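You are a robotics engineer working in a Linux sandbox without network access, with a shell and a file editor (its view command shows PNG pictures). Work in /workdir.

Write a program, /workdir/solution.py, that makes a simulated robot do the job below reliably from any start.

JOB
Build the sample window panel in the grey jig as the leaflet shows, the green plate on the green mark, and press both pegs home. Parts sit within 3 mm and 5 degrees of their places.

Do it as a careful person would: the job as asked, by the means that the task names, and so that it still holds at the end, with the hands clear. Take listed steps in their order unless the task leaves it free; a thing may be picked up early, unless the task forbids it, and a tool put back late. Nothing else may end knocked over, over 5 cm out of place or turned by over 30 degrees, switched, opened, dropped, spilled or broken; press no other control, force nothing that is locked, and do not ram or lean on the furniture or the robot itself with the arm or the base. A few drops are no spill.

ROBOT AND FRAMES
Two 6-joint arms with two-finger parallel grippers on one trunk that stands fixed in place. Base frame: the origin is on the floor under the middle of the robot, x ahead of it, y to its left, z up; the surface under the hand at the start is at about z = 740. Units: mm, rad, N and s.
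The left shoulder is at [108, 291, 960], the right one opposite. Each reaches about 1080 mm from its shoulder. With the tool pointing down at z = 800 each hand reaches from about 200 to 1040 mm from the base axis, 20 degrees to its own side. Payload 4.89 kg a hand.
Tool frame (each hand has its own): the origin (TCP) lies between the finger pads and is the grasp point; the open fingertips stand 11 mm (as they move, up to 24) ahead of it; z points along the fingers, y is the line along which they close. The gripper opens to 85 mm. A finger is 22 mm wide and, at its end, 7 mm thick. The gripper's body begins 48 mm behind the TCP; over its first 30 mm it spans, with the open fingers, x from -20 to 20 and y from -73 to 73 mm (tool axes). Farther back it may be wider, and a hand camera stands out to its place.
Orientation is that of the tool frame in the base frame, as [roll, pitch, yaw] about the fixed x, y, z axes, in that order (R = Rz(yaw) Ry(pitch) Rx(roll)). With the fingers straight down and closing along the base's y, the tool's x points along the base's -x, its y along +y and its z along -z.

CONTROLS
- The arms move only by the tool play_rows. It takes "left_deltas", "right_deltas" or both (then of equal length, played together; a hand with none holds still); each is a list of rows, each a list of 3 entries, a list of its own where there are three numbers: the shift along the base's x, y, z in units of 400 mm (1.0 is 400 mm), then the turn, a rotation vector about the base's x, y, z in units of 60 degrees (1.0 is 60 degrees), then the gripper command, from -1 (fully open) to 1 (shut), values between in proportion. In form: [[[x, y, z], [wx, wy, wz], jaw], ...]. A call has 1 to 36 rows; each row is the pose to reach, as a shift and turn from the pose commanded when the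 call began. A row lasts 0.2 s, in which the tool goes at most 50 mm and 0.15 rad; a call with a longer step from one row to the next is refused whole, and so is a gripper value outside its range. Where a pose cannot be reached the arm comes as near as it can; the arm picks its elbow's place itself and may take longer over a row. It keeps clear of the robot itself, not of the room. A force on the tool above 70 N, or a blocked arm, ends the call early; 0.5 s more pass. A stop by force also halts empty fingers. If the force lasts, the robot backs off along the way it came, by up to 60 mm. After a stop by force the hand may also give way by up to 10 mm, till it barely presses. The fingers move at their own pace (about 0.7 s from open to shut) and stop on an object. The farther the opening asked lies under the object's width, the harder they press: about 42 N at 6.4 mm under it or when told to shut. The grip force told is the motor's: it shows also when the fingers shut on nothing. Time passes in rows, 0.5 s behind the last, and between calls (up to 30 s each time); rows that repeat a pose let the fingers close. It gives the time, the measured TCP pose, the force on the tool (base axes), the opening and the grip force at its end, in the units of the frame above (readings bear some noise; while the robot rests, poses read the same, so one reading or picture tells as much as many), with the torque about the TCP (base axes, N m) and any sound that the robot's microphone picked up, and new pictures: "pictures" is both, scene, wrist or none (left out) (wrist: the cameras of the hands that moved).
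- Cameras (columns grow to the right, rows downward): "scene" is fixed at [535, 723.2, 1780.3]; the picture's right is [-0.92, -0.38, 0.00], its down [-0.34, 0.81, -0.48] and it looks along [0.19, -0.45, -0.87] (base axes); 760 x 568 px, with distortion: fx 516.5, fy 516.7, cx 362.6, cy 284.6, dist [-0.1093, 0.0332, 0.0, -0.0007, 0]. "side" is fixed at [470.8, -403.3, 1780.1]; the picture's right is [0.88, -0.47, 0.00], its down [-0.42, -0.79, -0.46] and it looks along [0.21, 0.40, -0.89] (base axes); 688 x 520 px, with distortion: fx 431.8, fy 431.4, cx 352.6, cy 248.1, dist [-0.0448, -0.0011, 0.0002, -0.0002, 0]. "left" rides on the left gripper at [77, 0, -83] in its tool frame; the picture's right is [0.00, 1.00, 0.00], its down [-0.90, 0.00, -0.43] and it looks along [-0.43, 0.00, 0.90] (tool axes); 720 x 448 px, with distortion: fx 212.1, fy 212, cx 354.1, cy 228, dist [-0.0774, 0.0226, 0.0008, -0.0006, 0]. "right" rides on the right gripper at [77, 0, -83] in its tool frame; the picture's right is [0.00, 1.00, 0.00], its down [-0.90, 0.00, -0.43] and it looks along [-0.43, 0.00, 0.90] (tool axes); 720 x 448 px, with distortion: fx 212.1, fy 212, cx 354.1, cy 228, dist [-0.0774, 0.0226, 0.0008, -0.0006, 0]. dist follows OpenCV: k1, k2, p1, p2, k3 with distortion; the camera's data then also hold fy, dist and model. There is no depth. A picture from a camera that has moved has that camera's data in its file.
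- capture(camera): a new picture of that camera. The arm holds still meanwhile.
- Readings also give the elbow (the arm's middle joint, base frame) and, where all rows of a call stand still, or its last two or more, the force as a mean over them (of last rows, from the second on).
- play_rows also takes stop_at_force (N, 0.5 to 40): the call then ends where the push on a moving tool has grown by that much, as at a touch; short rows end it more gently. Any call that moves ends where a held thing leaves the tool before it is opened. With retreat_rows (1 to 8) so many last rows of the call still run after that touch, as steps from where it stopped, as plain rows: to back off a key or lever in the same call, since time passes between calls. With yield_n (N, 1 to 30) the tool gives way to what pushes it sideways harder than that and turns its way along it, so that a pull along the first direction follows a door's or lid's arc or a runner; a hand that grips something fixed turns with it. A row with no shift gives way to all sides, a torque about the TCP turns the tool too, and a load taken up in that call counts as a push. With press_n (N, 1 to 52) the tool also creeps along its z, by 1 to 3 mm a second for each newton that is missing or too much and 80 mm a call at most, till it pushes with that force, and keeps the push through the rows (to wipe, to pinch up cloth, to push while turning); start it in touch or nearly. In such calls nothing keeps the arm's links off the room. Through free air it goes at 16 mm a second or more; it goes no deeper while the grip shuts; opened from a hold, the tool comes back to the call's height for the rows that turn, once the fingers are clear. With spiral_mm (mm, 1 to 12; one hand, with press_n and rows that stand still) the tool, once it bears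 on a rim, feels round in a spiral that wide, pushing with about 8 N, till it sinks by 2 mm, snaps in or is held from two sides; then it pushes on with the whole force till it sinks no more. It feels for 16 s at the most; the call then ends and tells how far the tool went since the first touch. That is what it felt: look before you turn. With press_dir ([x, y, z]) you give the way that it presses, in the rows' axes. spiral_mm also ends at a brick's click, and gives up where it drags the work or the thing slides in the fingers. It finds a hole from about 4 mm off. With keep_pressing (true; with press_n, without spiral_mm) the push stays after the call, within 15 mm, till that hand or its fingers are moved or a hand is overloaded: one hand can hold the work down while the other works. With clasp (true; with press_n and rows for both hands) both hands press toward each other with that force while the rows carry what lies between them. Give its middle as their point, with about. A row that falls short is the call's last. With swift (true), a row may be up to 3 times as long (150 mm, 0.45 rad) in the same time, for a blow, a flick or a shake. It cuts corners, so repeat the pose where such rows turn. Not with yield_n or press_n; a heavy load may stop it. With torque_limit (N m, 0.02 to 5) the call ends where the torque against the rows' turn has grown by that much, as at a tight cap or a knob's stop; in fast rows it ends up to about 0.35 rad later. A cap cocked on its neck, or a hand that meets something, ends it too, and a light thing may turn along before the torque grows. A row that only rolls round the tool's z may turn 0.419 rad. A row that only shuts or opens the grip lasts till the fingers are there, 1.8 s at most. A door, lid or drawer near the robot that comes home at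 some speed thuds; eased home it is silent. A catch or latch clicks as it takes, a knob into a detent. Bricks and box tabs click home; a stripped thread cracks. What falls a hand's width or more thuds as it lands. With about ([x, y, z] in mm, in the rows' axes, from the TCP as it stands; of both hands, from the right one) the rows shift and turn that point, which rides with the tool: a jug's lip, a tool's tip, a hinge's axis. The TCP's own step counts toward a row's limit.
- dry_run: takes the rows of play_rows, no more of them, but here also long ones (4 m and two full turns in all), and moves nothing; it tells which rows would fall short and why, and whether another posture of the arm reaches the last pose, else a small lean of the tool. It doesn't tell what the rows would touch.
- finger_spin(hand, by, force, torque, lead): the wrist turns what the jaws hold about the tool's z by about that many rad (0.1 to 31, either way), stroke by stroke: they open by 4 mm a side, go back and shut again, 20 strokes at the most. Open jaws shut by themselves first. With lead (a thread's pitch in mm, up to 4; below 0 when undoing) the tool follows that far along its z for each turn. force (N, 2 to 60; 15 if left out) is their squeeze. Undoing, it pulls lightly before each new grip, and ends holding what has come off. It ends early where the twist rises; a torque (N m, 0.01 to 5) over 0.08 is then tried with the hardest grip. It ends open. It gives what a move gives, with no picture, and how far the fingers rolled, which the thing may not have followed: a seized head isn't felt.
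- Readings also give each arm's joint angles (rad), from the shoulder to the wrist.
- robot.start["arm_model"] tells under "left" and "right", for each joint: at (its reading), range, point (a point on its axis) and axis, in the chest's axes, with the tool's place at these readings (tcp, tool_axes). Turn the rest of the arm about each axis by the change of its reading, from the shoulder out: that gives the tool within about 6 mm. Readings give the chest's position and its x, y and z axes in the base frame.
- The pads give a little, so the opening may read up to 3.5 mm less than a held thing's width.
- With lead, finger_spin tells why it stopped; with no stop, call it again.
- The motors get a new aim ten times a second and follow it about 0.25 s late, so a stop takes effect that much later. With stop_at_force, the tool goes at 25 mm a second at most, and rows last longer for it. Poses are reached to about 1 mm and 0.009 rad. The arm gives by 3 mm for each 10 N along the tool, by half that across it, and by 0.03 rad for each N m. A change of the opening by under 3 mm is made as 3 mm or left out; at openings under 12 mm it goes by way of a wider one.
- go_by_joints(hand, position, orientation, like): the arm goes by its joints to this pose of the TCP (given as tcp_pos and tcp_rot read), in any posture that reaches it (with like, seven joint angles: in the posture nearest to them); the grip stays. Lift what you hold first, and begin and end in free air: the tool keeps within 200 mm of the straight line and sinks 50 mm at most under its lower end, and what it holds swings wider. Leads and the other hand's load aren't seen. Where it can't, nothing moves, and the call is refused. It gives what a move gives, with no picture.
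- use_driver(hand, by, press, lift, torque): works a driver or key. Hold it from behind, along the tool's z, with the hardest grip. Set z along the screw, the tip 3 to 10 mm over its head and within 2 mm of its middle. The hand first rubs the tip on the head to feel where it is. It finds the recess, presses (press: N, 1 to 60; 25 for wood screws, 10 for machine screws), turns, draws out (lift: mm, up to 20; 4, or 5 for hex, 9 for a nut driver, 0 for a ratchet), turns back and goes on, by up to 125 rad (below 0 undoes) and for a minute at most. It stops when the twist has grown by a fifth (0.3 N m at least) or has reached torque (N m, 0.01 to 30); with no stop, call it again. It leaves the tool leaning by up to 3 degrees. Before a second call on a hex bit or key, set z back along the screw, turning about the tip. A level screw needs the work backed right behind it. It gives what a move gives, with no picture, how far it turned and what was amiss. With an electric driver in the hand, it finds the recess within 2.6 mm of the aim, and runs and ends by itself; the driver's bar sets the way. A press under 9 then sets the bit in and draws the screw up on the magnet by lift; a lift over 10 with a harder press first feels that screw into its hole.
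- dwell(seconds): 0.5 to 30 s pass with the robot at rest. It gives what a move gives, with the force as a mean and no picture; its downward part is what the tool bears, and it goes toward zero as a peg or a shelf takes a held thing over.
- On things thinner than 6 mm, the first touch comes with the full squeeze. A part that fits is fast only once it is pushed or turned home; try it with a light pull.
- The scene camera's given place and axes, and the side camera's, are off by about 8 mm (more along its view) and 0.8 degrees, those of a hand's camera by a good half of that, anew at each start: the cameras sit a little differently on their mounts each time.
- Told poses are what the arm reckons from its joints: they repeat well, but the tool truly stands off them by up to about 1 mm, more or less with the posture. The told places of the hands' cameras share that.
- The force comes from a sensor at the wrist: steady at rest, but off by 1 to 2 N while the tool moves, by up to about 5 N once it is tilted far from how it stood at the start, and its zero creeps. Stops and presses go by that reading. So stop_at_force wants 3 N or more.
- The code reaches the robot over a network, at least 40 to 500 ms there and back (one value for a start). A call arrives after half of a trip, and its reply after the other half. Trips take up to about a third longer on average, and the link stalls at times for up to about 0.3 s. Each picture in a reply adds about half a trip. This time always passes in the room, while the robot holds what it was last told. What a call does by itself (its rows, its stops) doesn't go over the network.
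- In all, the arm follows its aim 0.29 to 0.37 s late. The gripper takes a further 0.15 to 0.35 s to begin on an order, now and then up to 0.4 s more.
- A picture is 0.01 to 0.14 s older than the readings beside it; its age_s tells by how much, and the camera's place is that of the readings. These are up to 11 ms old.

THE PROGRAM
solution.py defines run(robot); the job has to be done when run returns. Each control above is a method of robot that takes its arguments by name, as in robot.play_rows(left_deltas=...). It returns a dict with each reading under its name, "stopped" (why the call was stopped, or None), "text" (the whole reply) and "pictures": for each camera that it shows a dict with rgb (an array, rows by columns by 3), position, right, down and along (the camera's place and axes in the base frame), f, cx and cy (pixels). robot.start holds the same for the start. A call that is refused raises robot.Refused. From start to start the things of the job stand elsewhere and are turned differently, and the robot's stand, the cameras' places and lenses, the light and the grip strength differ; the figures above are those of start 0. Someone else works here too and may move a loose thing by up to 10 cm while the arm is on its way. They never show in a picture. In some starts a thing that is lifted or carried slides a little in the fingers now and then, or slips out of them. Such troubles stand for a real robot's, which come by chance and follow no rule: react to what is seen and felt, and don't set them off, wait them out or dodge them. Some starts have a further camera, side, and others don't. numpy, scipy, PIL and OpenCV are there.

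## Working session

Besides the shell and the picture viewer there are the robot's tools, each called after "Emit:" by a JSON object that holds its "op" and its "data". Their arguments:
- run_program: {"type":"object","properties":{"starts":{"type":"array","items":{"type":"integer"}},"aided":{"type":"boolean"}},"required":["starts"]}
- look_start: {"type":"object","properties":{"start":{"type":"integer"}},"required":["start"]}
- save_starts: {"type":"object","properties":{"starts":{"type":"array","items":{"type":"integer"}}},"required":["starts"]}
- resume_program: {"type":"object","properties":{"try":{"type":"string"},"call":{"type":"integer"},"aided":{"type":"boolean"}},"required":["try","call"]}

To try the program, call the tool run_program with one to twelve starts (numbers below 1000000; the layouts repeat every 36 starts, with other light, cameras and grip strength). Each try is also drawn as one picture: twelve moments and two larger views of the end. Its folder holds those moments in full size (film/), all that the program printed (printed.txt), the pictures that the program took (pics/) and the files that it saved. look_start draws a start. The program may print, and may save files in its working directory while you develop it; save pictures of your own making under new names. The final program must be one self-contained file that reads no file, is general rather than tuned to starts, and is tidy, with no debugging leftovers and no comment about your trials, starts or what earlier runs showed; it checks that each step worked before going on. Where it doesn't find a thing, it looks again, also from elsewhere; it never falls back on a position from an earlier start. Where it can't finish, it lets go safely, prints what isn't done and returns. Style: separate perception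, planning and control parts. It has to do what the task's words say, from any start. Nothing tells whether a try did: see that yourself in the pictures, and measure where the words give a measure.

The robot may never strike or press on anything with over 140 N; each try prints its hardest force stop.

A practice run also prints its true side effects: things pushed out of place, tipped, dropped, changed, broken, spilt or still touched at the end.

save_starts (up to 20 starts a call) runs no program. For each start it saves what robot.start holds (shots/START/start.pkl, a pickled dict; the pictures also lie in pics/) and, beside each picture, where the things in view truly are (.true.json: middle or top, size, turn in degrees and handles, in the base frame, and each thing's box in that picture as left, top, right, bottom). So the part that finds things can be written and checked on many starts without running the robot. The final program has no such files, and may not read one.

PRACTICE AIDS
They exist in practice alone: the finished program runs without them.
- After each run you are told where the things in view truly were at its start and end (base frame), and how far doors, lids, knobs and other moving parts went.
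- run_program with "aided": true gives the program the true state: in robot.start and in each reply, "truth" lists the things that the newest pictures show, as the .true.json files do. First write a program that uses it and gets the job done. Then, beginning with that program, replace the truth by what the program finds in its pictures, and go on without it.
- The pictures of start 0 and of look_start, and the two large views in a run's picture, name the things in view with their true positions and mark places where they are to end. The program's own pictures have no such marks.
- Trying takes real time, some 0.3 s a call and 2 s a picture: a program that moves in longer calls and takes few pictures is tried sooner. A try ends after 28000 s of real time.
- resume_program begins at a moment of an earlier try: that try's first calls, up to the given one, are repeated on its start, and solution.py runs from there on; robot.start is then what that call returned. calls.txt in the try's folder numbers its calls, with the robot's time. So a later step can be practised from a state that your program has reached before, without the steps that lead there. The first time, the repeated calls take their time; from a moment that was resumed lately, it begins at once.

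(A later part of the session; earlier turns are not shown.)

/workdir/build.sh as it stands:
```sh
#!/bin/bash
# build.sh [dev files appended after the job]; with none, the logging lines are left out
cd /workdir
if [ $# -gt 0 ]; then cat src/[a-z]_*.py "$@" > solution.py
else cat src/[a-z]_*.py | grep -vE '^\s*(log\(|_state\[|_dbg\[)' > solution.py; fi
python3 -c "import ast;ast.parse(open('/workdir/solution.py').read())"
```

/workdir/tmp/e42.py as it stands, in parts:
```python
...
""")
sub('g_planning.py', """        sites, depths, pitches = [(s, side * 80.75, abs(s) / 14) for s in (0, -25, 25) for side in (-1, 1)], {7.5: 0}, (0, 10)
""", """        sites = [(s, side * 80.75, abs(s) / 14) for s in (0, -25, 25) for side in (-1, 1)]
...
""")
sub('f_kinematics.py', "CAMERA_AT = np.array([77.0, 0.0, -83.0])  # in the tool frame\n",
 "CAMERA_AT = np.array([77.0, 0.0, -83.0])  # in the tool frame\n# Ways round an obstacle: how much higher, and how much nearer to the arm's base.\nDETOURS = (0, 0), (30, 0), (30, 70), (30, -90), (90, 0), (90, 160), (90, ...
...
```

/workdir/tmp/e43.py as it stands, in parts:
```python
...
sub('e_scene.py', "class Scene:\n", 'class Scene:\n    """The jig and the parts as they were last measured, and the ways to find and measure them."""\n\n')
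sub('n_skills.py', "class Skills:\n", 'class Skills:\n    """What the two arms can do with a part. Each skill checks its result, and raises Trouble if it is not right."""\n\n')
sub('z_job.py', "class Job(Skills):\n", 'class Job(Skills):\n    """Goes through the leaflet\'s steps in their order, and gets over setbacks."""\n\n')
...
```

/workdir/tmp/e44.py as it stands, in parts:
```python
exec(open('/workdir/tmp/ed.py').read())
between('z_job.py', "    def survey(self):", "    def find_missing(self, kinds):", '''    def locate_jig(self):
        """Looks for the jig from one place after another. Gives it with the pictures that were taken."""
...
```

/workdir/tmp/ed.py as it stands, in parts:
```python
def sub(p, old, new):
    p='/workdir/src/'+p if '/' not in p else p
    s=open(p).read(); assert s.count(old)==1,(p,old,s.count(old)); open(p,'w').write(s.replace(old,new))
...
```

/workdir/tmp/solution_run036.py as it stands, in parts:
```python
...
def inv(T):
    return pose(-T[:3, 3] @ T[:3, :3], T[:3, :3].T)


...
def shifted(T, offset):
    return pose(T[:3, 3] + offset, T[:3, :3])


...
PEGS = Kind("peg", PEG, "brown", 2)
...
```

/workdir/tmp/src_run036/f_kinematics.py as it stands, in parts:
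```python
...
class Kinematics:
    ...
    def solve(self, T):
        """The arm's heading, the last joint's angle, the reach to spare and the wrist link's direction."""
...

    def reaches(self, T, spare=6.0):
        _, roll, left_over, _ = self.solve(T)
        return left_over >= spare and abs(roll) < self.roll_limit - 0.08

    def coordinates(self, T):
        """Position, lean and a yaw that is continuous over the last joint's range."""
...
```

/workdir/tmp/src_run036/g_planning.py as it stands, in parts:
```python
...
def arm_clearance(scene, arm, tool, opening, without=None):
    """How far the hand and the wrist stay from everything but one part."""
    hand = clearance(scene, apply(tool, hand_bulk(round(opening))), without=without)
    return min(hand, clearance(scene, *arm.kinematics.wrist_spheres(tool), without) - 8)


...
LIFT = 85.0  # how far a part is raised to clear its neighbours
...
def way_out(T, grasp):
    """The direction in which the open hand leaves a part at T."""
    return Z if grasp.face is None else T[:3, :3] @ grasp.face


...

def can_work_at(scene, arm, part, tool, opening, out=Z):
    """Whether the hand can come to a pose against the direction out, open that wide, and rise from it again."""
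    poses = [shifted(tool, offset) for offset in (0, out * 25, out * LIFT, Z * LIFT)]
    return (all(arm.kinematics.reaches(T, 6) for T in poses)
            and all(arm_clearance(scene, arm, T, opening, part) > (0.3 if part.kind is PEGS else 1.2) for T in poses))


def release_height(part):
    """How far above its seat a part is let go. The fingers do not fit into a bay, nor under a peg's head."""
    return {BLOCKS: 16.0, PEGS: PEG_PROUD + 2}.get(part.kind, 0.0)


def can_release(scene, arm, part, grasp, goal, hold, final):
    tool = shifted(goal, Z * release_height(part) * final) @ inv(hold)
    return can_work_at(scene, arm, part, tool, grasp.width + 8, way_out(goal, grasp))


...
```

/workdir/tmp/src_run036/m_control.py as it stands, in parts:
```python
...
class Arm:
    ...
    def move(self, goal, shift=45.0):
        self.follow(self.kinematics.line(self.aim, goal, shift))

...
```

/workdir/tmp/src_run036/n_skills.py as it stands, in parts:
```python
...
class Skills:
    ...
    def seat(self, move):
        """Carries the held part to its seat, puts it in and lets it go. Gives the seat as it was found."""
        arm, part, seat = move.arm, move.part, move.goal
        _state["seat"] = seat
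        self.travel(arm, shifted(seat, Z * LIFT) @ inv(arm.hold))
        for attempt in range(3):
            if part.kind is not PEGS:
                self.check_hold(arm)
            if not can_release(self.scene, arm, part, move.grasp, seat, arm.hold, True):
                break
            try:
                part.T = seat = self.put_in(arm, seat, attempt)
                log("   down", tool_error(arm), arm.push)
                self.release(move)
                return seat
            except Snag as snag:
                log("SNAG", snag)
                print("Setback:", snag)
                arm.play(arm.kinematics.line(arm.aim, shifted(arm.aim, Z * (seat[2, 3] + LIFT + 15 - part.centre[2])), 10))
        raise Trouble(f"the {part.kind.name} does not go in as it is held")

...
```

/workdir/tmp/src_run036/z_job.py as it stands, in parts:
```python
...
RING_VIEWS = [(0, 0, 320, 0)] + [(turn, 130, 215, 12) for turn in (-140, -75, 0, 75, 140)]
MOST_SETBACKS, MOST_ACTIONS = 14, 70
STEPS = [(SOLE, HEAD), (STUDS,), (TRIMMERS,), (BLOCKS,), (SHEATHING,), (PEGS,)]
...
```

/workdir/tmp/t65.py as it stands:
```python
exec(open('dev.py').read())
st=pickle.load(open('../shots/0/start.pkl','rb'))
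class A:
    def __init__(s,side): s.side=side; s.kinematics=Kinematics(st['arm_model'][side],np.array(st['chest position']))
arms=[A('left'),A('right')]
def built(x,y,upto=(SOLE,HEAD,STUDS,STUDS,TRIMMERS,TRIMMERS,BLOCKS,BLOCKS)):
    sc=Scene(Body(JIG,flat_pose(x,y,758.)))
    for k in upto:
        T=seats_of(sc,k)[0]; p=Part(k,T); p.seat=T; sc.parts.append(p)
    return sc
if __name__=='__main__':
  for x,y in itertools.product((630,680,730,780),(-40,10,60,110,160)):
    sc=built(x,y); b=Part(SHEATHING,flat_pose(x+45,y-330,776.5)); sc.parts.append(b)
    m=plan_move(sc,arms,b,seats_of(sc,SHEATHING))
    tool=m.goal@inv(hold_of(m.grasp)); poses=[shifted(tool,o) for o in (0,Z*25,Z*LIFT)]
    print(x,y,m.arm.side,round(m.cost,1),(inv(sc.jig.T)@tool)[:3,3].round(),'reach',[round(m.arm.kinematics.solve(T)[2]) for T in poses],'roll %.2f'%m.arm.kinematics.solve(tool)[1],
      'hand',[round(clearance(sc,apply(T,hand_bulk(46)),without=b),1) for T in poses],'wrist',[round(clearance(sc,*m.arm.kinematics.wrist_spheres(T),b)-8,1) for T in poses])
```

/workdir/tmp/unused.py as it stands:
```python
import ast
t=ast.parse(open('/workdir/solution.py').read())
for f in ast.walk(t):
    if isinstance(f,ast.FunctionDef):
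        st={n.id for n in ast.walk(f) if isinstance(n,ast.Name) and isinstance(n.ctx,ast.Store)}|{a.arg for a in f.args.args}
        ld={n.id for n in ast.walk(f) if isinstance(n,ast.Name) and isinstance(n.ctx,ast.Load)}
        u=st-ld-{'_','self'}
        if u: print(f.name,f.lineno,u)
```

View /workdir/tmp/v1.png

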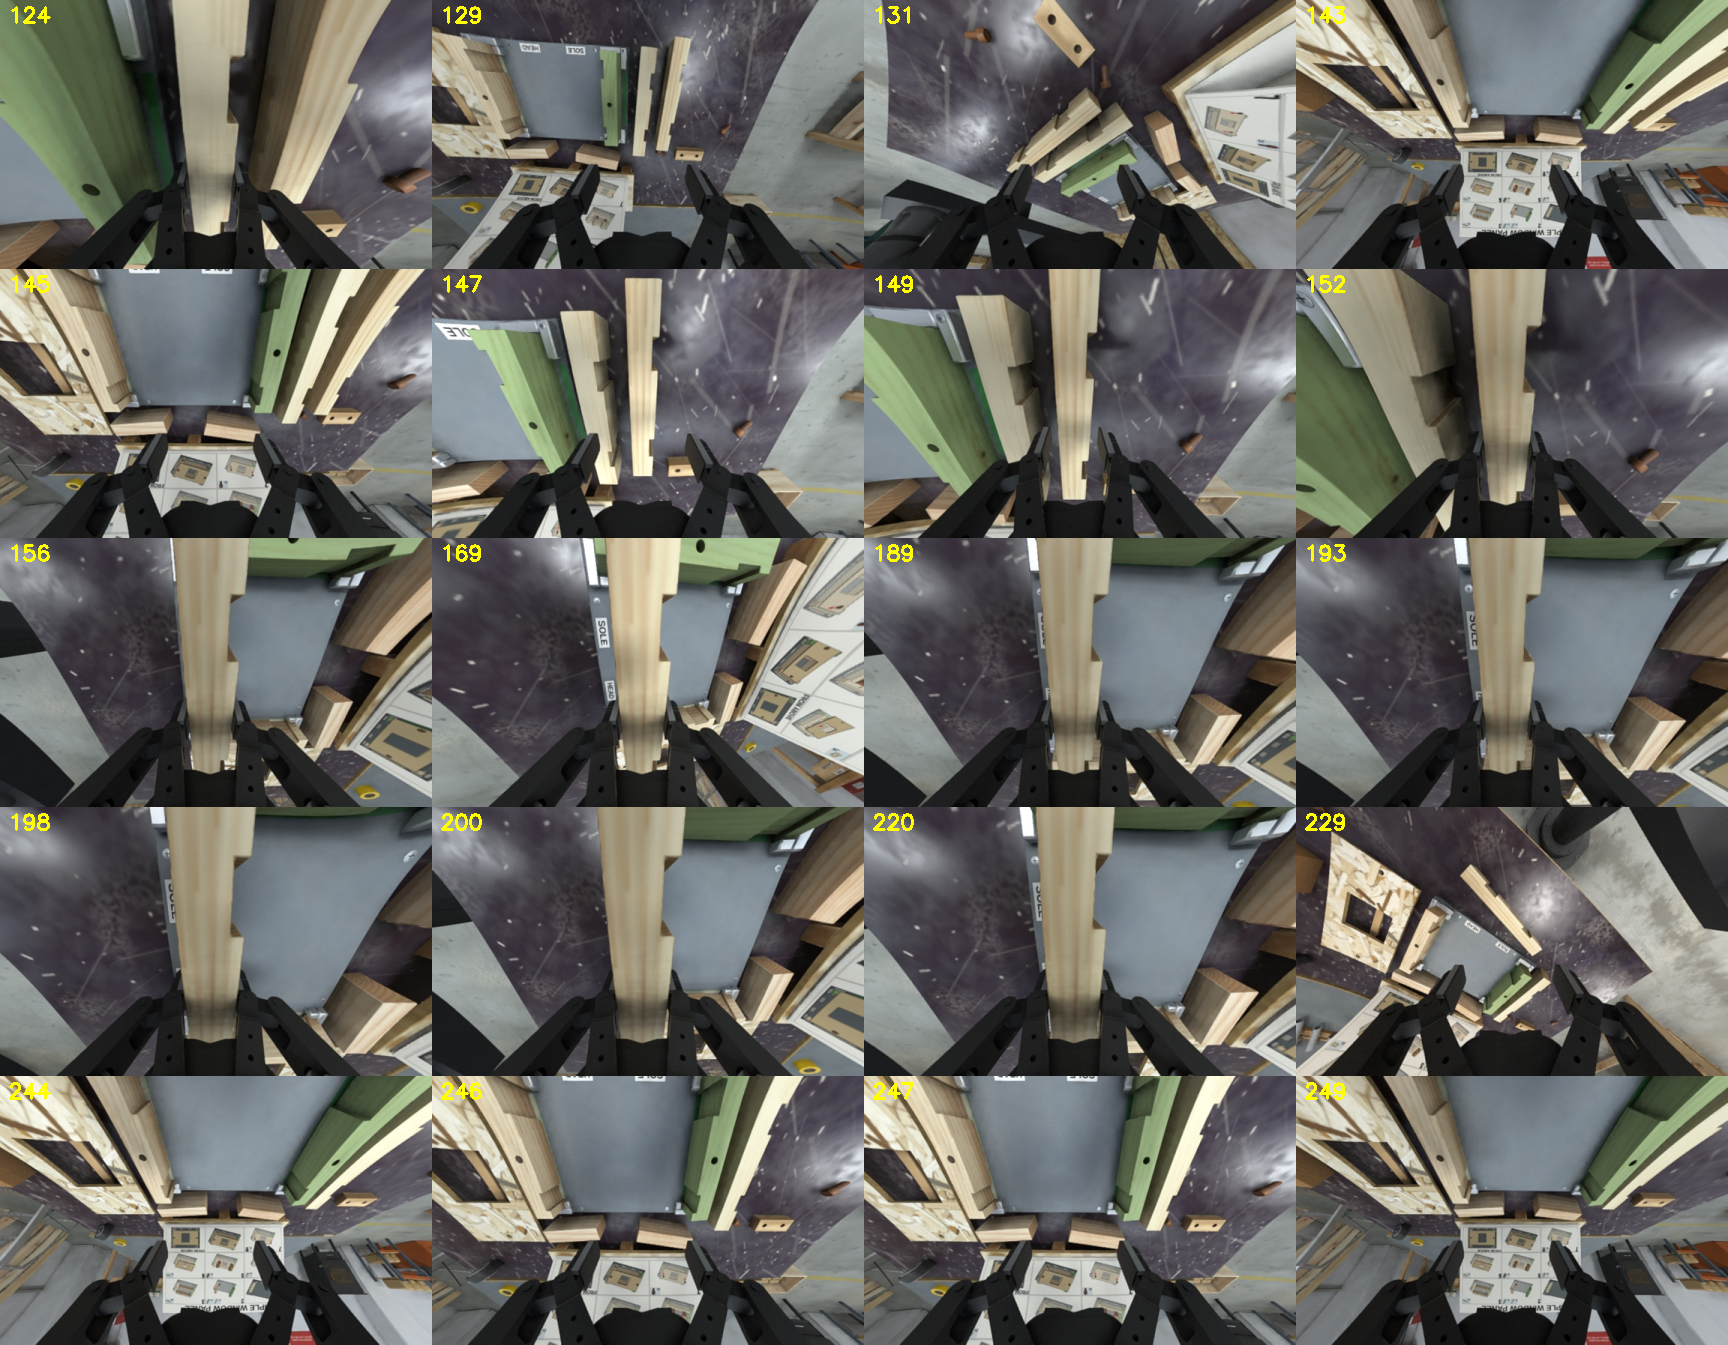

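```bash
cd /workdir/tmp && grep -n "reaches(\|can_release(\|can_work_at(" ../src/*.py && python3 - <<'E'
from ed import sub
sub('f_kinematics.py','''    def reaches(self, T, spare=6.0):
        _, roll, left_over, _ = self.solve(T)
        return left_over >= spare and abs(roll) < self.roll_limit - 0.08
''','''    def reaches(self, T, spare=6.0):
        """Whether the arm gets to a pose with so many mm, and a like share of the last joint's range, to spare."""
        _, roll, left_over, _ = self.solve(T)
        return left_over >= spare and abs(roll) < self.roll_limit - spare / 75
''')
sub('g_planning.py','''def can_work_at(scene, arm, part, tool, opening, out=Z):
    """Whether the hand can come to a pose against the direction out, open that wide, and rise from it again."""
    poses = [shifted(tool, offset) for offset in (0, out * 25, out * LIFT, Z * LIFT)]
    return (all(arm.kinematics.reaches(T, 6) for T in poses)
            and all(arm_clearance(scene, arm, T, opening, part) > (0.3 if part.kind is PEGS else 1.2) for T in poses))
''','''def can_work_at(scene, arm, part, tool, opening, out=Z, margin=1.0):
    """Whether the hand can come to a pose against the direction out, open that wide, and rise from it again.

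    margin scales the reach and the room that have to be left over.
    """
    poses = [shifted(tool, offset) for offset in (0, out * 25, out * LIFT, Z * LIFT)]
    room = margin * (0.3 if part.kind is PEGS else 1.2)
    return (all(arm.kinematics.reaches(T, 6 * margin) for T in poses)
            and all(arm_clearance(scene, arm, T, opening, part) > room for T in poses))
''')
sub('g_planning.py','''def can_release(scene, arm, part, grasp, goal, hold, final):
    tool = shifted(goal, Z * release_height(part) * final) @ inv(hold)
    return can_work_at(scene, arm, part, tool, grasp.width + 8, way_out(goal, grasp))
''','''def can_release(scene, arm, part, grasp, goal, hold, final, margin=1.0):
    tool = shifted(goal, Z * release_height(part) * final) @ inv(hold)
    return can_work_at(scene, arm, part, tool, grasp.width + 8, way_out(goal, grasp), margin)
''')
sub('n_skills.py','''            if not can_release(self.scene, arm, part, move.grasp, seat, arm.hold, True):
                break
''','''            if not can_release(self.scene, arm, part, move.grasp, seat, arm.hold, True, margin=0.1):
                break  # the hold differs from the planned one by more than the plan allowed for
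''')
sub('z_job.py','MOST_SETBACKS, MOST_ACTIONS = 14, 70','MOST_SETBACKS, MOST_ACTIONS = 20, 90')
E
sed -n 60,130p ../src/m_control.py
```

```text
../src/f_kinematics.py:55:    def reaches(self, T, spare=6.0):
../src/g_planning.py:137:def can_work_at(scene, arm, part, tool, opening, out=Z):
../src/g_planning.py:140:    return (all(arm.kinematics.reaches(T, 6) for T in poses)
../src/g_planning.py:149:def can_release(scene, arm, part, grasp, goal, hold, final):
../src/g_planning.py:151:    return can_work_at(scene, arm, part, tool, grasp.width + 8, way_out(goal, grasp))
../src/g_planning.py:164:    return (can_release(scene, arm, part, grasp, move.goal, hold, move.final)
../src/g_planning.py:179:        able = [arm for arm in arms if arm.kinematics.reaches(pick)]
../src/g_planning.py:183:        able = [arm for arm in able if can_work_at(scene, arm, part, pick, grasp.opening, out)]
../src/g_planning.py:187:            if place[2, 2] < -0.5 and arm.kinematics.reaches(place):
../src/g_planning.py:274:            if all(can_work_at(scene, arm, part, shifted(tool, way * share + Z * 3), 0) for share in (0, 0.5, 1)):
../src/n_skills.py:296:            if not can_release(self.scene, arm, part, move.grasp, seat, arm.hold, True):
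../src/n_skills.py:340:        pitch = next((p for p in rad([-15, -5, 5]) if arm.kinematics.reaches(aimed_at(far, 220, 0, p), 10)), rad(15))
../src/n_skills.py:417:                  and can_release(self.scene, arm, part, grasp, place, arm.hold, False))
        self.held, self.hold, part.T = part, hold, self.tool @ hold

    def set_error(self, error):
        """Takes on how the poses that this arm tells are off."""
        self.aim = error @ inv(self.mount.arm_error) @ self.aim
        self.mount.arm_error = error

    @property
    def opening(self):
        return float(self.reading("grip_width"))

    @property
    def force(self):
        return np.array(self.reading("contact_force"))

    @property
    def push(self):
        """The force that has come up since the last move through free air."""
        return self.force - self.free_force

    def play(self, poses, **options):
        """Plays tool poses as rows. Tells why the robot stopped early, if it did."""
        stopped = None
        while poses and not stopped:
            turns = [norm(difference(T, self.aim)[3:]) for T in poses[:36]]
            count = next((i + 1 for i, turn in enumerate(turns) if turn > 2.8), len(turns))
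            steps = [difference(T, self.aim) for T in poses[:count]]
            rows = [[(s[:3] / 400).tolist(), (s[3:] / rad(60)).tolist(), float(self.jaw)] for s in steps]
            stopped = self.link.call("play_rows", **{f"{self.side}_deltas": rows}, **options)["stopped"]
            self.aim, poses = poses[count - 1], poses[count:]
        axes = self.tool[:3, :3]
        unloaded = shifted(self.tool, -axes @ (COMPLIANCE * (self.push @ axes)))
        if stopped or "press_n" in options or norm(difference(unloaded, self.aim)[:3]) > 4:
            self.aim, self.landings = unloaded, 1
        if self.held:
            self.held.T = self.tool @ self.hold
            if self.opening < 6 or "left the tool" in (stopped or ""):
                lost, self.held = self.held, None
                raise Dropped(f"the {lost.kind.name} has slipped out of the fingers")
        return stopped

    def follow(self, poses):
        """Plays rows through free air. Each landing there tells a little more of the commanded pose."""
        stopped = self.play(poses)
        if stopped:
            raise Trouble(f"the {self.side} arm was stopped: {stopped}")
        self.free_force = self.force
        self.landings = min(self.landings + 1, 8)
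        self.aim = nudged(self.aim, difference(self.tool, self.aim) / self.landings)

    def move(self, goal, shift=45.0):
        self.follow(self.kinematics.line(self.aim, goal, shift))

    def feel(self, goal, force, step=5.0):
        """Goes toward a pose till the push grows by force. Tells whether it met something."""
        return bool(self.play(self.kinematics.line(self.aim, goal, step, ease=False), stop_at_force=force))

    def ask_opening(self, width):
        """Sets the opening that the next rows carry."""
        self.jaw = float(np.clip(1 - 2 * width / 85, -1, 1))

    def set_opening(self, width):
        self.ask_opening(width)
        self.play([self.aim])

    def look(self):
        picture = self.link.call("capture", camera=self.side)["pictures"][self.side]
        fingers_hide = self.held is None or self.held.shape in (BOARD, PEG)
        return View(picture, self.mount, self.told_tool, gripper_boxes(self.opening)[:None if fingers_hide else 2])
```

```bash
cd /workdir && ./build.sh && python3 tmp/lint.py; python3 tmp/unused.py; diff solution.py tmp/solution_run036.py; md5sum solution.py; cp solution.py tmp/solution_run037.py; rm -rf tmp/src_run037; cp -r src tmp/src_run037; cd tmp; python3 t65.py | sed 's/np.float64//g' | cut -c1-70 | head -20
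```

```text
undefined {}
unknown attrs {'arm': 1926, 'goal': 1931, 'final': 2194, 'face': 1412, 'width': 1441, 'grasp': 1892, 'SIDEWAYS': 602, 'cost': 1407, 'GRAIN_STEPS': 612, 'start': 1453, '_replace': 2212}
unused ['run']
long lines 0 lines 2445
1260d1259
<         """Whether the arm gets to a pose with so many mm, and a like share of the last joint's range, to spare."""
1262c1261
<         return left_over >= spare and abs(roll) < self.roll_limit - spare / 75
---
>         return left_over >= spare and abs(roll) < self.roll_limit - 0.08
1423,1427c1422,1423
< def can_work_at(scene, arm, part, tool, opening, out=Z, margin=1.0):
<     """Whether the hand can come to a pose against the direction out, open that wide, and rise from it again.
< 
<     margin scales the reach and the room that have to be left over.
<     """
---
> def can_work_at(scene, arm, part, tool, opening, out=Z):
>     """Whether the hand can come to a pose against the direction out, open that wide, and rise from it again."""
1429,1431c1425,1426
<     room = margin * (0.3 if part.kind is PEGS else 1.2)
<     return (all(arm.kinematics.reaches(T, 6 * margin) for T in poses)
<             and all(arm_clearance(scene, arm, T, opening, part) > room for T in poses))
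---
>     return (all(arm.kinematics.reaches(T, 6) for T in poses)
>             and all(arm_clearance(scene, arm, T, opening, part) > (0.3 if part.kind is PEGS else 1.2) for T in poses))
1439c1434
< def can_release(scene, arm, part, grasp, goal, hold, final, margin=1.0):
---
> def can_release(scene, arm, part, grasp, goal, hold, final):
1441c1436
<     return can_work_at(scene, arm, part, tool, grasp.width + 8, way_out(goal, grasp), margin)
---
>     return can_work_at(scene, arm, part, tool, grasp.width + 8, way_out(goal, grasp))
2098,2099c2093,2094
<             if not can_release(self.scene, arm, part, move.grasp, seat, arm.hold, True, margin=0.1):
<                 break  # the hold differs from the planned one by more than the plan allowed for
---
>             if not can_release(self.scene, arm, part, move.grasp, seat, arm.hold, True):
>                 break
2234c2229
< MOST_SETBACKS, MOST_ACTIONS = 20, 90
---
> MOST_SETBACKS, MOST_ACTIONS = 14, 70
8c6b81073eef23deb42f79e0edb34f16  solution.py
630 -40 right 0.0 [81.  0. 87.] reach [163, 157, 141] roll -1.22 hand 
630 10 right 0.0 [81.  0. 87.] reach [136, 131, 116] roll -1.16 hand [
630 60 right 0.0 [81.  0. 87.] reach [108, 103, 88] roll -1.10 hand [(
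630 110 right 0.0 [81.  0. 87.] reach [77, 73, 58] roll -1.05 hand [(4
630 160 right 0.0 [81.  0. 87.] reach [45, 40, 26] roll -1.00 hand [(4
680 -40 right 0.0 [81.  0. 87.] reach [119, 114, 99] roll -1.24 hand [
680 10 right 0.0 [81.  0. 87.] reach [94, 90, 75] roll -1.18 hand [(4.
680 60 right 0.0 [81.  0. 87.] reach [67, 63, 48] roll -1.13 hand [(4.
680 110 right 0.0 [81.  0. 87.] reach [38, 34, 20] roll -1.08 hand [(4
680 160 right 0.0 [-81.  -0.  87.] reach [125, 120, 104] roll 2.22 han
730 -40 right 0.0 [81.  0. 87.] reach [75, 70, 56] roll -1.26 hand [(4
730 10 right 0.0 [81.  0. 87.] reach [51, 47, 33] roll -1.21 hand [(4.
730 60 right 0.0 [81.  0. 87.] reach [26, 21, 8] roll -1.15 hand [(4.5
730 110 right 0.0 [-81.  -0.  87.] reach [124, 119, 103] roll 2.13 han
730 160 right 0.0 [-81.  -0.  87.] reach [90, 85, 70] roll 2.19 hand [
780 -40 right 0.0 [81.  0. 87.] reach [30, 26, 12] roll -1.28 hand [(4
780 10 right 0.0 [-81.  -0.  87.] reach [146, 141, 125] roll 1.99 hand
780 60 right 0.0 [-81.  -0.  87.] reach [117, 112, 97] roll 2.05 hand 
780 110 right 0.0 [-81.  -0.  87.] reach [86, 81, 67] roll 2.10 hand [
780 160 right 0.0 [-81.  -0.  87.] reach [53, 49, 35] roll 2.15 hand [
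```

Emit:
{"op": "run_program", "data": {"starts": [3670,3671,3651,3669,3637,3641,3643,3645,3654,3660,3662,3664], "aided": false}}

```text
start 3670: the program ran to its end; ended at 1098 s after 481 calls; force stops 0; side effects: none; picture: runs/037_start3670/film.png
truly, at the start (base frame, mm): sole plate middle [751.0, 449.0, 771.0], turned -179.0 degrees; head plate middle [759.0, 546.0, 771.0], turned -175.0 degrees; wall stud middle [736.0, 306.0, 771.0], turned -3.0 degrees; window trimmer middle [921.0, 137.0, 771.0], turned 79.0 degrees; insulation block middle [541.0, -502.0, 770.0], turned -95.0 degrees; wall stud middle [730.0, 379.0, 771.0], turned 4.0 degrees; window trimmer middle [918.0, -81.0, 771.0], turned -114.0 degrees; insulation block middle [897.0, -463.0, 770.0], turned 105.0 degrees; sheathing board middle [775.0, -270.0, 776.0], turned 0.0 degrees; oak peg middle [1028.0, 365.0, 749.0], turned -105.0 degrees; oak peg middle [1064.0, 540.0, 749.0], turned 115.0 degrees
truly, at the end (base frame, mm): sole plate middle [731.0, 220.0, 789.0], turned 180.0 degrees; head plate middle [730.0, -102.0, 789.0], turned 0.0 degrees; wall stud middle [811.0, 59.0, 789.0], turned 90.0 degrees; window trimmer middle [730.0, 133.0, 789.0], turned 0.0 degrees; insulation block middle [729.0, -58.0, 788.0], turned 90.0 degrees; wall stud middle [649.0, 59.0, 789.0], turned -90.0 degrees; window trimmer middle [729.0, -16.0, 789.0], turned 180.0 degrees; insulation block middle [731.0, 176.0, 788.0], turned 90.0 degrees; sheathing board middle [730.0, 59.0, 825.0], turned 90.0 degrees; oak peg middle [731.0, 220.0, 823.0], turned -136.0 degrees; oak peg middle [730.0, -102.0, 822.0], turned 109.0 degrees
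Setback: the peg has slipped out of the fingers
The panel is built.

start 3671: the program ran to its end; ended at 1223 s after 476 calls; force stops 0; side effects: none; picture: runs/037_start3671/film.png
truly, at the start (base frame, mm): sole plate middle [684.0, 441.0, 771.0], turned 178.0 degrees; head plate middle [701.0, 527.0, 771.0], turned 6.0 degrees; wall stud middle [663.0, 303.0, 771.0], turned -176.0 degrees; window trimmer middle [934.0, 197.0, 771.0], turned -95.0 degrees; insulation block middle [601.0, -480.0, 770.0], turned -12.0 degrees; wall stud middle [733.0, 370.0, 771.0], turned 2.0 degrees; window trimmer middle [946.0, -8.0, 771.0], turned 94.0 degrees; insulation block middle [913.0, -469.0, 770.0], turned -51.0 degrees; sheathing board middle [775.0, -270.0, 776.0], turned 0.0 degrees; oak peg middle [963.0, 558.0, 749.0], turned -19.0 degrees; oak peg middle [701.0, 647.0, 749.0], turned 87.0 degrees
truly, at the end (base frame, mm): sole plate middle [730.0, 220.0, 789.0], turned 180.0 degrees; head plate middle [730.0, -101.0, 789.0], turned 0.0 degrees; wall stud middle [811.0, 59.0, 789.0], turned 90.0 degrees; window trimmer middle [730.0, 134.0, 789.0], turned 180.0 degrees; insulation block middle [729.0, -59.0, 788.0], turned 90.0 degrees; wall stud middle [648.0, 59.0, 789.0], turned -90.0 degrees; window trimmer middle [730.0, -16.0, 789.0], turned 180.0 degrees; insulation block middle [730.0, 177.0, 788.0], turned -90.0 degrees; sheathing board middle [730.0, 60.0, 825.0], turned 90.0 degrees; oak peg middle [730.0, -101.0, 822.0], turned -167.0 degrees; oak peg middle [730.0, 220.0, 823.0], turned 10.0 degrees
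Setback: the stud has slipped out of the fingers
The panel is built.

start 3651: the program ran to its end; ended at 1032 s after 441 calls; force stops 0; side effects: none; picture: runs/037_start3651/film.png
truly, at the start (base frame, mm): sole plate middle [705.0, 452.0, 771.0], turned 178.0 degrees; head plate middle [656.0, 564.0, 771.0], turned 8.0 degrees; wall stud middle [691.0, 303.0, 771.0], turned 179.0 degrees; window trimmer middle [912.0, 170.0, 771.0], turned -95.0 degrees; insulation block middle [605.0, -464.0, 770.0], turned -143.0 degrees; wall stud middle [1004.0, 463.0, 771.0], turned 85.0 degrees; window trimmer middle [904.0, -1.0, 771.0], turned -100.0 degrees; insulation block middle [848.0, -490.0, 770.0], turned -45.0 degrees; sheathing board middle [775.0, -270.0, 776.0], turned 0.0 degrees; oak peg middle [705.0, 376.0, 749.0], turned 145.0 degrees; oak peg middle [874.0, 616.0, 749.0], turned -50.0 degrees
truly, at the end (base frame, mm): sole plate middle [731.0, 221.0, 789.0], turned -180.0 degrees; head plate middle [731.0, -101.0, 789.0], turned 0.0 degrees; wall stud middle [811.0, 59.0, 789.0], turned 90.0 degrees; window trimmer middle [730.0, 134.0, 789.0], turned 180.0 degrees; insulation block middle [730.0, -59.0, 788.0], turned -90.0 degrees; wall stud middle [649.0, 59.0, 789.0], turned -90.0 degrees; window trimmer middle [730.0, -15.0, 789.0], turned 180.0 degrees; insulation block middle [730.0, 178.0, 788.0], turned -90.0 degrees; sheathing board middle [730.0, 59.0, 825.0], turned 90.0 degrees; oak peg middle [731.0, -101.0, 822.0], turned 122.0 degrees; oak peg middle [731.0, 221.0, 823.0], turned -129.0 degrees
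The panel is built.

start 3669: the program ran to its end; ended at 1178 s after 483 calls; force stops 0; side effects: none; picture: runs/037_start3669/film.png
truly, at the start (base frame, mm): sole plate middle [764.0, 344.0, 771.0], turned 179.0 degrees; head plate middle [806.0, 411.0, 771.0], turned 180.0 degrees; wall stud middle [794.0, 206.0, 771.0], turned -1.0 degrees; window trimmer middle [974.0, 65.0, 771.0], turned -101.0 degrees; insulation block middle [640.0, -582.0, 770.0], turned 29.0 degrees; wall stud middle [768.0, 280.0, 771.0], turned -2.0 degrees; window trimmer middle [962.0, -170.0, 771.0], turned -85.0 degrees; insulation block middle [804.0, -555.0, 770.0], turned -100.0 degrees; sheathing board middle [825.0, -370.0, 776.0], turned 0.0 degrees; oak peg middle [849.0, 497.0, 749.0], turned 85.0 degrees; oak peg middle [959.0, 284.0, 749.0], turned 105.0 degrees
truly, at the end (base frame, mm): sole plate middle [780.0, 121.0, 789.0], turned 180.0 degrees; head plate middle [780.0, -201.0, 789.0], turned 0.0 degrees; wall stud middle [861.0, -41.0, 789.0], turned 90.0 degrees; window trimmer middle [780.0, 34.0, 789.0], turned -180.0 degrees; insulation block middle [780.0, 77.0, 788.0], turned 90.0 degrees; wall stud middle [699.0, -41.0, 789.0], turned -90.0 degrees; window trimmer middle [780.0, -115.0, 789.0], turned 0.0 degrees; insulation block middle [780.0, -158.0, 788.0], turned 90.0 degrees; sheathing board middle [780.0, -39.0, 825.0], turned 90.0 degrees; oak peg middle [780.0, 121.0, 823.0], turned 108.0 degrees; oak peg middle [780.0, -201.0, 822.0], turned -48.0 degrees
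Setback: the stud is not where it was
The panel is built.

start 3637: the program ran to its end; ended at 981 s after 416 calls; force stops 0; side effects: none; picture: runs/037_start3637/film.png
truly, at the start (base frame, mm): sole plate middle [625.0, 500.0, 771.0], turned 179.0 degrees; head plate middle [601.0, 571.0, 771.0], turned 174.0 degrees; wall stud middle [547.0, 356.0, 771.0], turned 180.0 degrees; window trimmer middle [889.0, 428.0, 771.0], turned 86.0 degrees; insulation block middle [467.0, -416.0, 770.0], turned -115.0 degrees; wall stud middle [642.0, 432.0, 771.0], turned -177.0 degrees; window trimmer middle [832.0, 10.0, 771.0], turned -103.0 degrees; insulation block middle [645.0, -436.0, 770.0], turned -89.0 degrees; sheathing board middle [675.0, -220.0, 776.0], turned 0.0 degrees; oak peg middle [889.0, 606.0, 749.0], turned 46.0 degrees; oak peg middle [618.0, 676.0, 749.0], turned 35.0 degrees
truly, at the end (base frame, mm): sole plate middle [630.0, 271.0, 789.0], turned 180.0 degrees; head plate middle [630.0, -51.0, 789.0], turned 0.0 degrees; wall stud middle [549.0, 109.0, 789.0], turned -90.0 degrees; window trimmer middle [630.0, 34.0, 789.0], turned 0.0 degrees; insulation block middle [631.0, 228.0, 788.0], turned -90.0 degrees; wall stud middle [711.0, 109.0, 789.0], turned 90.0 degrees; window trimmer middle [630.0, 184.0, 789.0], turned 180.0 degrees; insulation block middle [631.0, -9.0, 788.0], turned -90.0 degrees; sheathing board middle [630.0, 110.0, 825.0], turned 90.0 degrees; oak peg middle [630.0, -51.0, 822.0], turned 17.0 degrees; oak peg middle [630.0, 271.0, 823.0], turned -79.0 degrees
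The panel is built.

start 3641: the program ran to its end; ended at 965 s after 421 calls; force stops 0; side effects: none; picture: runs/037_start3641/film.png
truly, at the start (base frame, mm): sole plate middle [991.0, 533.0, 771.0], turned -135.0 degrees; head plate middle [509.0, 639.0, 771.0], turned -176.0 degrees; wall stud middle [691.0, 350.0, 771.0], turned 0.0 degrees; window trimmer middle [890.0, 173.0, 771.0], turned 96.0 degrees; insulation block middle [510.0, -395.0, 770.0], turned 52.0 degrees; wall stud middle [602.0, 427.0, 771.0], turned 5.0 degrees; window trimmer middle [876.0, -26.0, 771.0], turned -105.0 degrees; insulation block middle [803.0, -415.0, 770.0], turned 38.0 degrees; sheathing board middle [725.0, -220.0, 776.0], turned 0.0 degrees; oak peg middle [758.0, 655.0, 749.0], turned 118.0 degrees; oak peg middle [746.0, 505.0, 749.0], turned 46.0 degrees
truly, at the end (base frame, mm): sole plate middle [681.0, 271.0, 789.0], turned 180.0 degrees; head plate middle [681.0, -52.0, 789.0], turned 0.0 degrees; wall stud middle [762.0, 109.0, 789.0], turned 90.0 degrees; window trimmer middle [680.0, 184.0, 789.0], turned 0.0 degrees; insulation block middle [682.0, 227.0, 788.0], turned -90.0 degrees; wall stud middle [599.0, 109.0, 789.0], turned -90.0 degrees; window trimmer middle [680.0, 34.0, 789.0], turned 180.0 degrees; insulation block middle [680.0, -8.0, 788.0], turned 90.0 degrees; sheathing board middle [681.0, 110.0, 825.0], turned 90.0 degrees; oak peg middle [681.0, -52.0, 822.0], turned 109.0 degrees; oak peg middle [681.0, 271.0, 823.0], turned 33.0 degrees
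The panel is built.

start 3643: the program ran to its end; ended at 1156 s after 455 calls; force stops 0; side effects: none; picture: runs/037_start3643/film.png
truly, at the start (base frame, mm): sole plate middle [666.0, 446.0, 771.0], turned -154.0 degrees; head plate middle [997.0, 376.0, 771.0], turned 75.0 degrees; wall stud middle [705.0, 260.0, 771.0], turned -1.0 degrees; window trimmer middle [882.0, 63.0, 771.0], turned 74.0 degrees; insulation block middle [636.0, -491.0, 770.0], turned -110.0 degrees; wall stud middle [707.0, 579.0, 771.0], turned -172.0 degrees; window trimmer middle [874.0, -128.0, 771.0], turned -114.0 degrees; insulation block middle [798.0, -529.0, 770.0], turned -157.0 degrees; sheathing board middle [725.0, -320.0, 776.0], turned 0.0 degrees; oak peg middle [683.0, 320.0, 749.0], turned -29.0 degrees; oak peg middle [888.0, 283.0, 749.0], turned 164.0 degrees
truly, at the end (base frame, mm): sole plate middle [681.0, 171.0, 789.0], turned 180.0 degrees; head plate middle [680.0, -151.0, 789.0], turned 0.0 degrees; wall stud middle [599.0, 10.0, 789.0], turned -90.0 degrees; window trimmer middle [681.0, 84.0, 789.0], turned 0.0 degrees; insulation block middle [680.0, -109.0, 788.0], turned -90.0 degrees; wall stud middle [761.0, 9.0, 789.0], turned 90.0 degrees; window trimmer middle [680.0, -65.0, 789.0], turned 180.0 degrees; insulation block middle [681.0, 128.0, 788.0], turned -90.0 degrees; sheathing board middle [680.0, 9.0, 825.0], turned 90.0 degrees; oak peg middle [681.0, 171.0, 823.0], turned -82.0 degrees; oak peg middle [680.0, -151.0, 823.0], turned 171.0 degrees
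The panel is built.

start 3645: the program ran to its end; ended at 1109 s after 433 calls; force stops 0; side effects: none; picture: runs/037_start3645/film.png
truly, at the start (base frame, mm): sole plate middle [1027.0, 392.0, 771.0], turned 119.0 degrees; head plate middle [607.0, 332.0, 771.0], turned -179.0 degrees; wall stud middle [666.0, 194.0, 771.0], turned -175.0 degrees; window trimmer middle [890.0, 72.0, 771.0], turned -78.0 degrees; insulation block middle [816.0, -629.0, 770.0], turned -100.0 degrees; wall stud middle [663.0, 274.0, 771.0], turned 0.0 degrees; window trimmer middle [865.0, -159.0, 771.0], turned -88.0 degrees; insulation block middle [658.0, -551.0, 770.0], turned -113.0 degrees; sheathing board middle [725.0, -370.0, 776.0], turned 0.0 degrees; oak peg middle [893.0, 269.0, 749.0], turned 17.0 degrees; oak peg middle [821.0, 360.0, 749.0], turned 110.0 degrees
truly, at the end (base frame, mm): sole plate middle [681.0, 121.0, 789.0], turned -180.0 degrees; head plate middle [680.0, -202.0, 789.0], turned 0.0 degrees; wall stud middle [761.0, -41.0, 789.0], turned 90.0 degrees; window trimmer middle [680.0, 34.0, 789.0], turned -180.0 degrees; insulation block middle [680.0, 77.0, 788.0], turned 89.0 degrees; wall stud middle [599.0, -41.0, 789.0], turned -90.0 degrees; window trimmer middle [680.0, -116.0, 789.0], turned 0.0 degrees; insulation block middle [680.0, -159.0, 788.0], turned -90.0 degrees; sheathing board middle [680.0, -40.0, 825.0], turned 90.0 degrees; oak peg middle [681.0, 121.0, 823.0], turned -50.0 degrees; oak peg middle [680.0, -202.0, 822.0], turned 70.0 degrees
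The panel is built.

start 3654: the program ran to its end; ended at 1163 s after 491 calls; force stops 0; side effects: none; picture: runs/037_start3654/film.png
truly, at the start (base frame, mm): sole plate middle [701.0, 524.0, 771.0], turned 179.0 degrees; head plate middle [727.0, 621.0, 771.0], turned -165.0 degrees; wall stud middle [638.0, 359.0, 771.0], turned -4.0 degrees; window trimmer middle [976.0, 173.0, 771.0], turned -56.0 degrees; insulation block middle [612.0, -440.0, 770.0], turned 81.0 degrees; wall stud middle [709.0, 437.0, 771.0], turned 3.0 degrees; window trimmer middle [990.0, -4.0, 771.0], turned -96.0 degrees; insulation block middle [927.0, -424.0, 770.0], turned 174.0 degrees; sheathing board middle [825.0, -220.0, 776.0], turned 0.0 degrees; oak peg middle [936.0, 370.0, 749.0], turned 27.0 degrees; oak peg middle [872.0, 357.0, 749.0], turned 87.0 degrees
truly, at the end (base frame, mm): sole plate middle [780.0, 271.0, 789.0], turned 180.0 degrees; head plate middle [780.0, -51.0, 789.0], turned 0.0 degrees; wall stud middle [861.0, 110.0, 789.0], turned 90.0 degrees; window trimmer middle [780.0, 185.0, 789.0], turned 0.0 degrees; insulation block middle [780.0, -8.0, 788.0], turned 90.0 degrees; wall stud middle [699.0, 110.0, 789.0], turned -90.0 degrees; window trimmer middle [780.0, 36.0, 789.0], turned -180.0 degrees; insulation block middle [780.0, 228.0, 788.0], turned 90.0 degrees; sheathing board middle [781.0, 110.0, 825.0], turned -90.0 degrees; oak peg middle [780.0, 271.0, 823.0], turned 76.0 degrees; oak peg middle [780.0, -51.0, 823.0], turned 109.0 degrees
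Setback: the head plate is not where it was
The panel is built.

start 3660: the program ran to its end; ended at 1050 s after 455 calls; force stops 0; side effects: none; picture: runs/037_start3660/film.png
truly, at the start (base frame, mm): sole plate middle [581.0, 501.0, 771.0], turned 177.0 degrees; head plate middle [655.0, 579.0, 771.0], turned -180.0 degrees; wall stud middle [706.0, 351.0, 771.0], turned 0.0 degrees; window trimmer middle [910.0, 419.0, 771.0], turned -4.0 degrees; insulation block middle [636.0, -453.0, 770.0], turned 100.0 degrees; wall stud middle [636.0, 430.0, 771.0], turned 2.0 degrees; window trimmer middle [879.0, -32.0, 771.0], turned -73.0 degrees; insulation block middle [935.0, -438.0, 770.0], turned 149.0 degrees; sheathing board middle [725.0, -220.0, 776.0], turned 0.0 degrees; oak peg middle [784.0, 507.0, 749.0], turned 57.0 degrees; oak peg middle [710.0, 648.0, 749.0], turned -85.0 degrees
truly, at the end (base frame, mm): sole plate middle [680.0, 270.0, 789.0], turned 180.0 degrees; head plate middle [681.0, -52.0, 789.0], turned 0.0 degrees; wall stud middle [599.0, 109.0, 789.0], turned -90.0 degrees; window trimmer middle [680.0, 184.0, 789.0], turned -180.0 degrees; insulation block middle [681.0, -8.0, 788.0], turned 90.0 degrees; wall stud middle [761.0, 109.0, 789.0], turned 90.0 degrees; window trimmer middle [680.0, 35.0, 789.0], turned 0.0 degrees; insulation block middle [681.0, 228.0, 788.0], turned 90.0 degrees; sheathing board middle [681.0, 109.0, 825.0], turned 90.0 degrees; oak peg middle [680.0, 270.0, 823.0], turned 11.0 degrees; oak peg middle [681.0, -52.0, 822.0], turned -157.0 degrees
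Setback: the board is not home
The panel is built.

start 3662: the program ran to its end; ended at 1009 s after 441 calls; force stops 0; side effects: none; picture: runs/037_start3662/film.png
truly, at the start (base frame, mm): sole plate middle [521.0, 548.0, 771.0], turned 175.0 degrees; head plate middle [563.0, 656.0, 771.0], turned -176.0 degrees; wall stud middle [609.0, 414.0, 771.0], turned -1.0 degrees; window trimmer middle [900.0, 472.0, 771.0], turned -177.0 degrees; insulation block middle [488.0, -389.0, 770.0], turned -134.0 degrees; wall stud middle [659.0, 481.0, 771.0], turned 0.0 degrees; window trimmer middle [840.0, 56.0, 771.0], turned -92.0 degrees; insulation block middle [667.0, -356.0, 770.0], turned -150.0 degrees; sheathing board middle [675.0, -170.0, 776.0], turned 0.0 degrees; oak peg middle [705.0, 547.0, 749.0], turned 101.0 degrees; oak peg middle [875.0, 652.0, 749.0], turned -41.0 degrees
truly, at the end (base frame, mm): sole plate middle [630.0, 321.0, 789.0], turned -180.0 degrees; head plate middle [630.0, -1.0, 789.0], turned 0.0 degrees; wall stud middle [711.0, 160.0, 789.0], turned 90.0 degrees; window trimmer middle [630.0, 234.0, 789.0], turned -180.0 degrees; insulation block middle [629.0, 278.0, 788.0], turned 90.0 degrees; wall stud middle [548.0, 159.0, 789.0], turned -90.0 degrees; window trimmer middle [630.0, 84.0, 789.0], turned -180.0 degrees; insulation block middle [631.0, 41.0, 788.0], turned -90.0 degrees; sheathing board middle [630.0, 161.0, 825.0], turned 90.0 degrees; oak peg middle [630.0, 321.0, 823.0], turned 71.0 degrees; oak peg middle [630.0, -1.0, 822.0], turned -140.0 degrees
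The panel is built.

start 3664: the program ran to its end; ended at 1039 s after 442 calls; force stops 0; side effects: none; picture: runs/037_start3664/film.png
truly, at the start (base frame, mm): sole plate middle [712.0, 460.0, 771.0], turned 177.0 degrees; head plate middle [995.0, 589.0, 771.0], turned 179.0 degrees; wall stud middle [755.0, 303.0, 771.0], turned 0.0 degrees; window trimmer middle [939.0, 175.0, 771.0], turned -87.0 degrees; insulation block middle [673.0, -471.0, 770.0], turned -102.0 degrees; wall stud middle [687.0, 366.0, 771.0], turned 0.0 degrees; window trimmer middle [930.0, -34.0, 771.0], turned -84.0 degrees; insulation block middle [848.0, -486.0, 770.0], turned -116.0 degrees; sheathing board middle [775.0, -270.0, 776.0], turned 0.0 degrees; oak peg middle [1090.0, 370.0, 749.0], turned 57.0 degrees; oak peg middle [747.0, 577.0, 749.0], turned -108.0 degrees
truly, at the end (base frame, mm): sole plate middle [730.0, 221.0, 789.0], turned 180.0 degrees; head plate middle [731.0, -102.0, 789.0], turned 0.0 degrees; wall stud middle [811.0, 60.0, 789.0], turned 90.0 degrees; window trimmer middle [731.0, 134.0, 789.0], turned -180.0 degrees; insulation block middle [730.0, 177.0, 788.0], turned 90.0 degrees; wall stud middle [649.0, 59.0, 789.0], turned -90.0 degrees; window trimmer middle [730.0, -15.0, 789.0], turned 0.0 degrees; insulation block middle [730.0, -59.0, 788.0], turned -90.0 degrees; sheathing board middle [730.0, 59.0, 825.0], turned 90.0 degrees; oak peg middle [731.0, -102.0, 822.0], turned 82.0 degrees; oak peg middle [730.0, 221.0, 823.0], turned -139.0 degrees
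The panel is built.
```

```bash
cd /workdir/tmp && ls ../runs/037_start3660/pics | grep png | tail -45 | tr '\n' ' ' | sed 's/.png//g; s/_left/L/g; s/_right/R/g'; python3 - <<'E'
import cv2,numpy as np,glob,json
F=[f for f in sorted(glob.glob('../runs/037_start3660/pics/*_right.png')) if 380<=int(f.split('/')[-1][:3])<=440][:16]
ims=[]
for f in F:
    im=cv2.resize(cv2.imread(f),None,fx=.5,fy=.5,interpolation=cv2.INTER_AREA); cv2.putText(im,f.split('/')[-1][:3],(8,22),0,0.7,(0,255,255),2); ims.append(im)
ims+=[ims[0]*0]*(-len(ims)%4)
cv2.imwrite('v1.png',np.vstack([np.hstack(ims[i:i+4]) for i in range(0,len(ims),4)]))
E
```

```text
322R 326R 335R 337R 340R 343R 358R 362R 365R 377R 379R 381R 383R 386R 389R 394R 396R 398R 402L 404L 406L 408L 410L 412L 414L 416L 419L 422L 427L 431L 433L 435L 437L 439L 441L 443L 445L 452L 464L 472L 474L 476L 478L 486L 498R 
```

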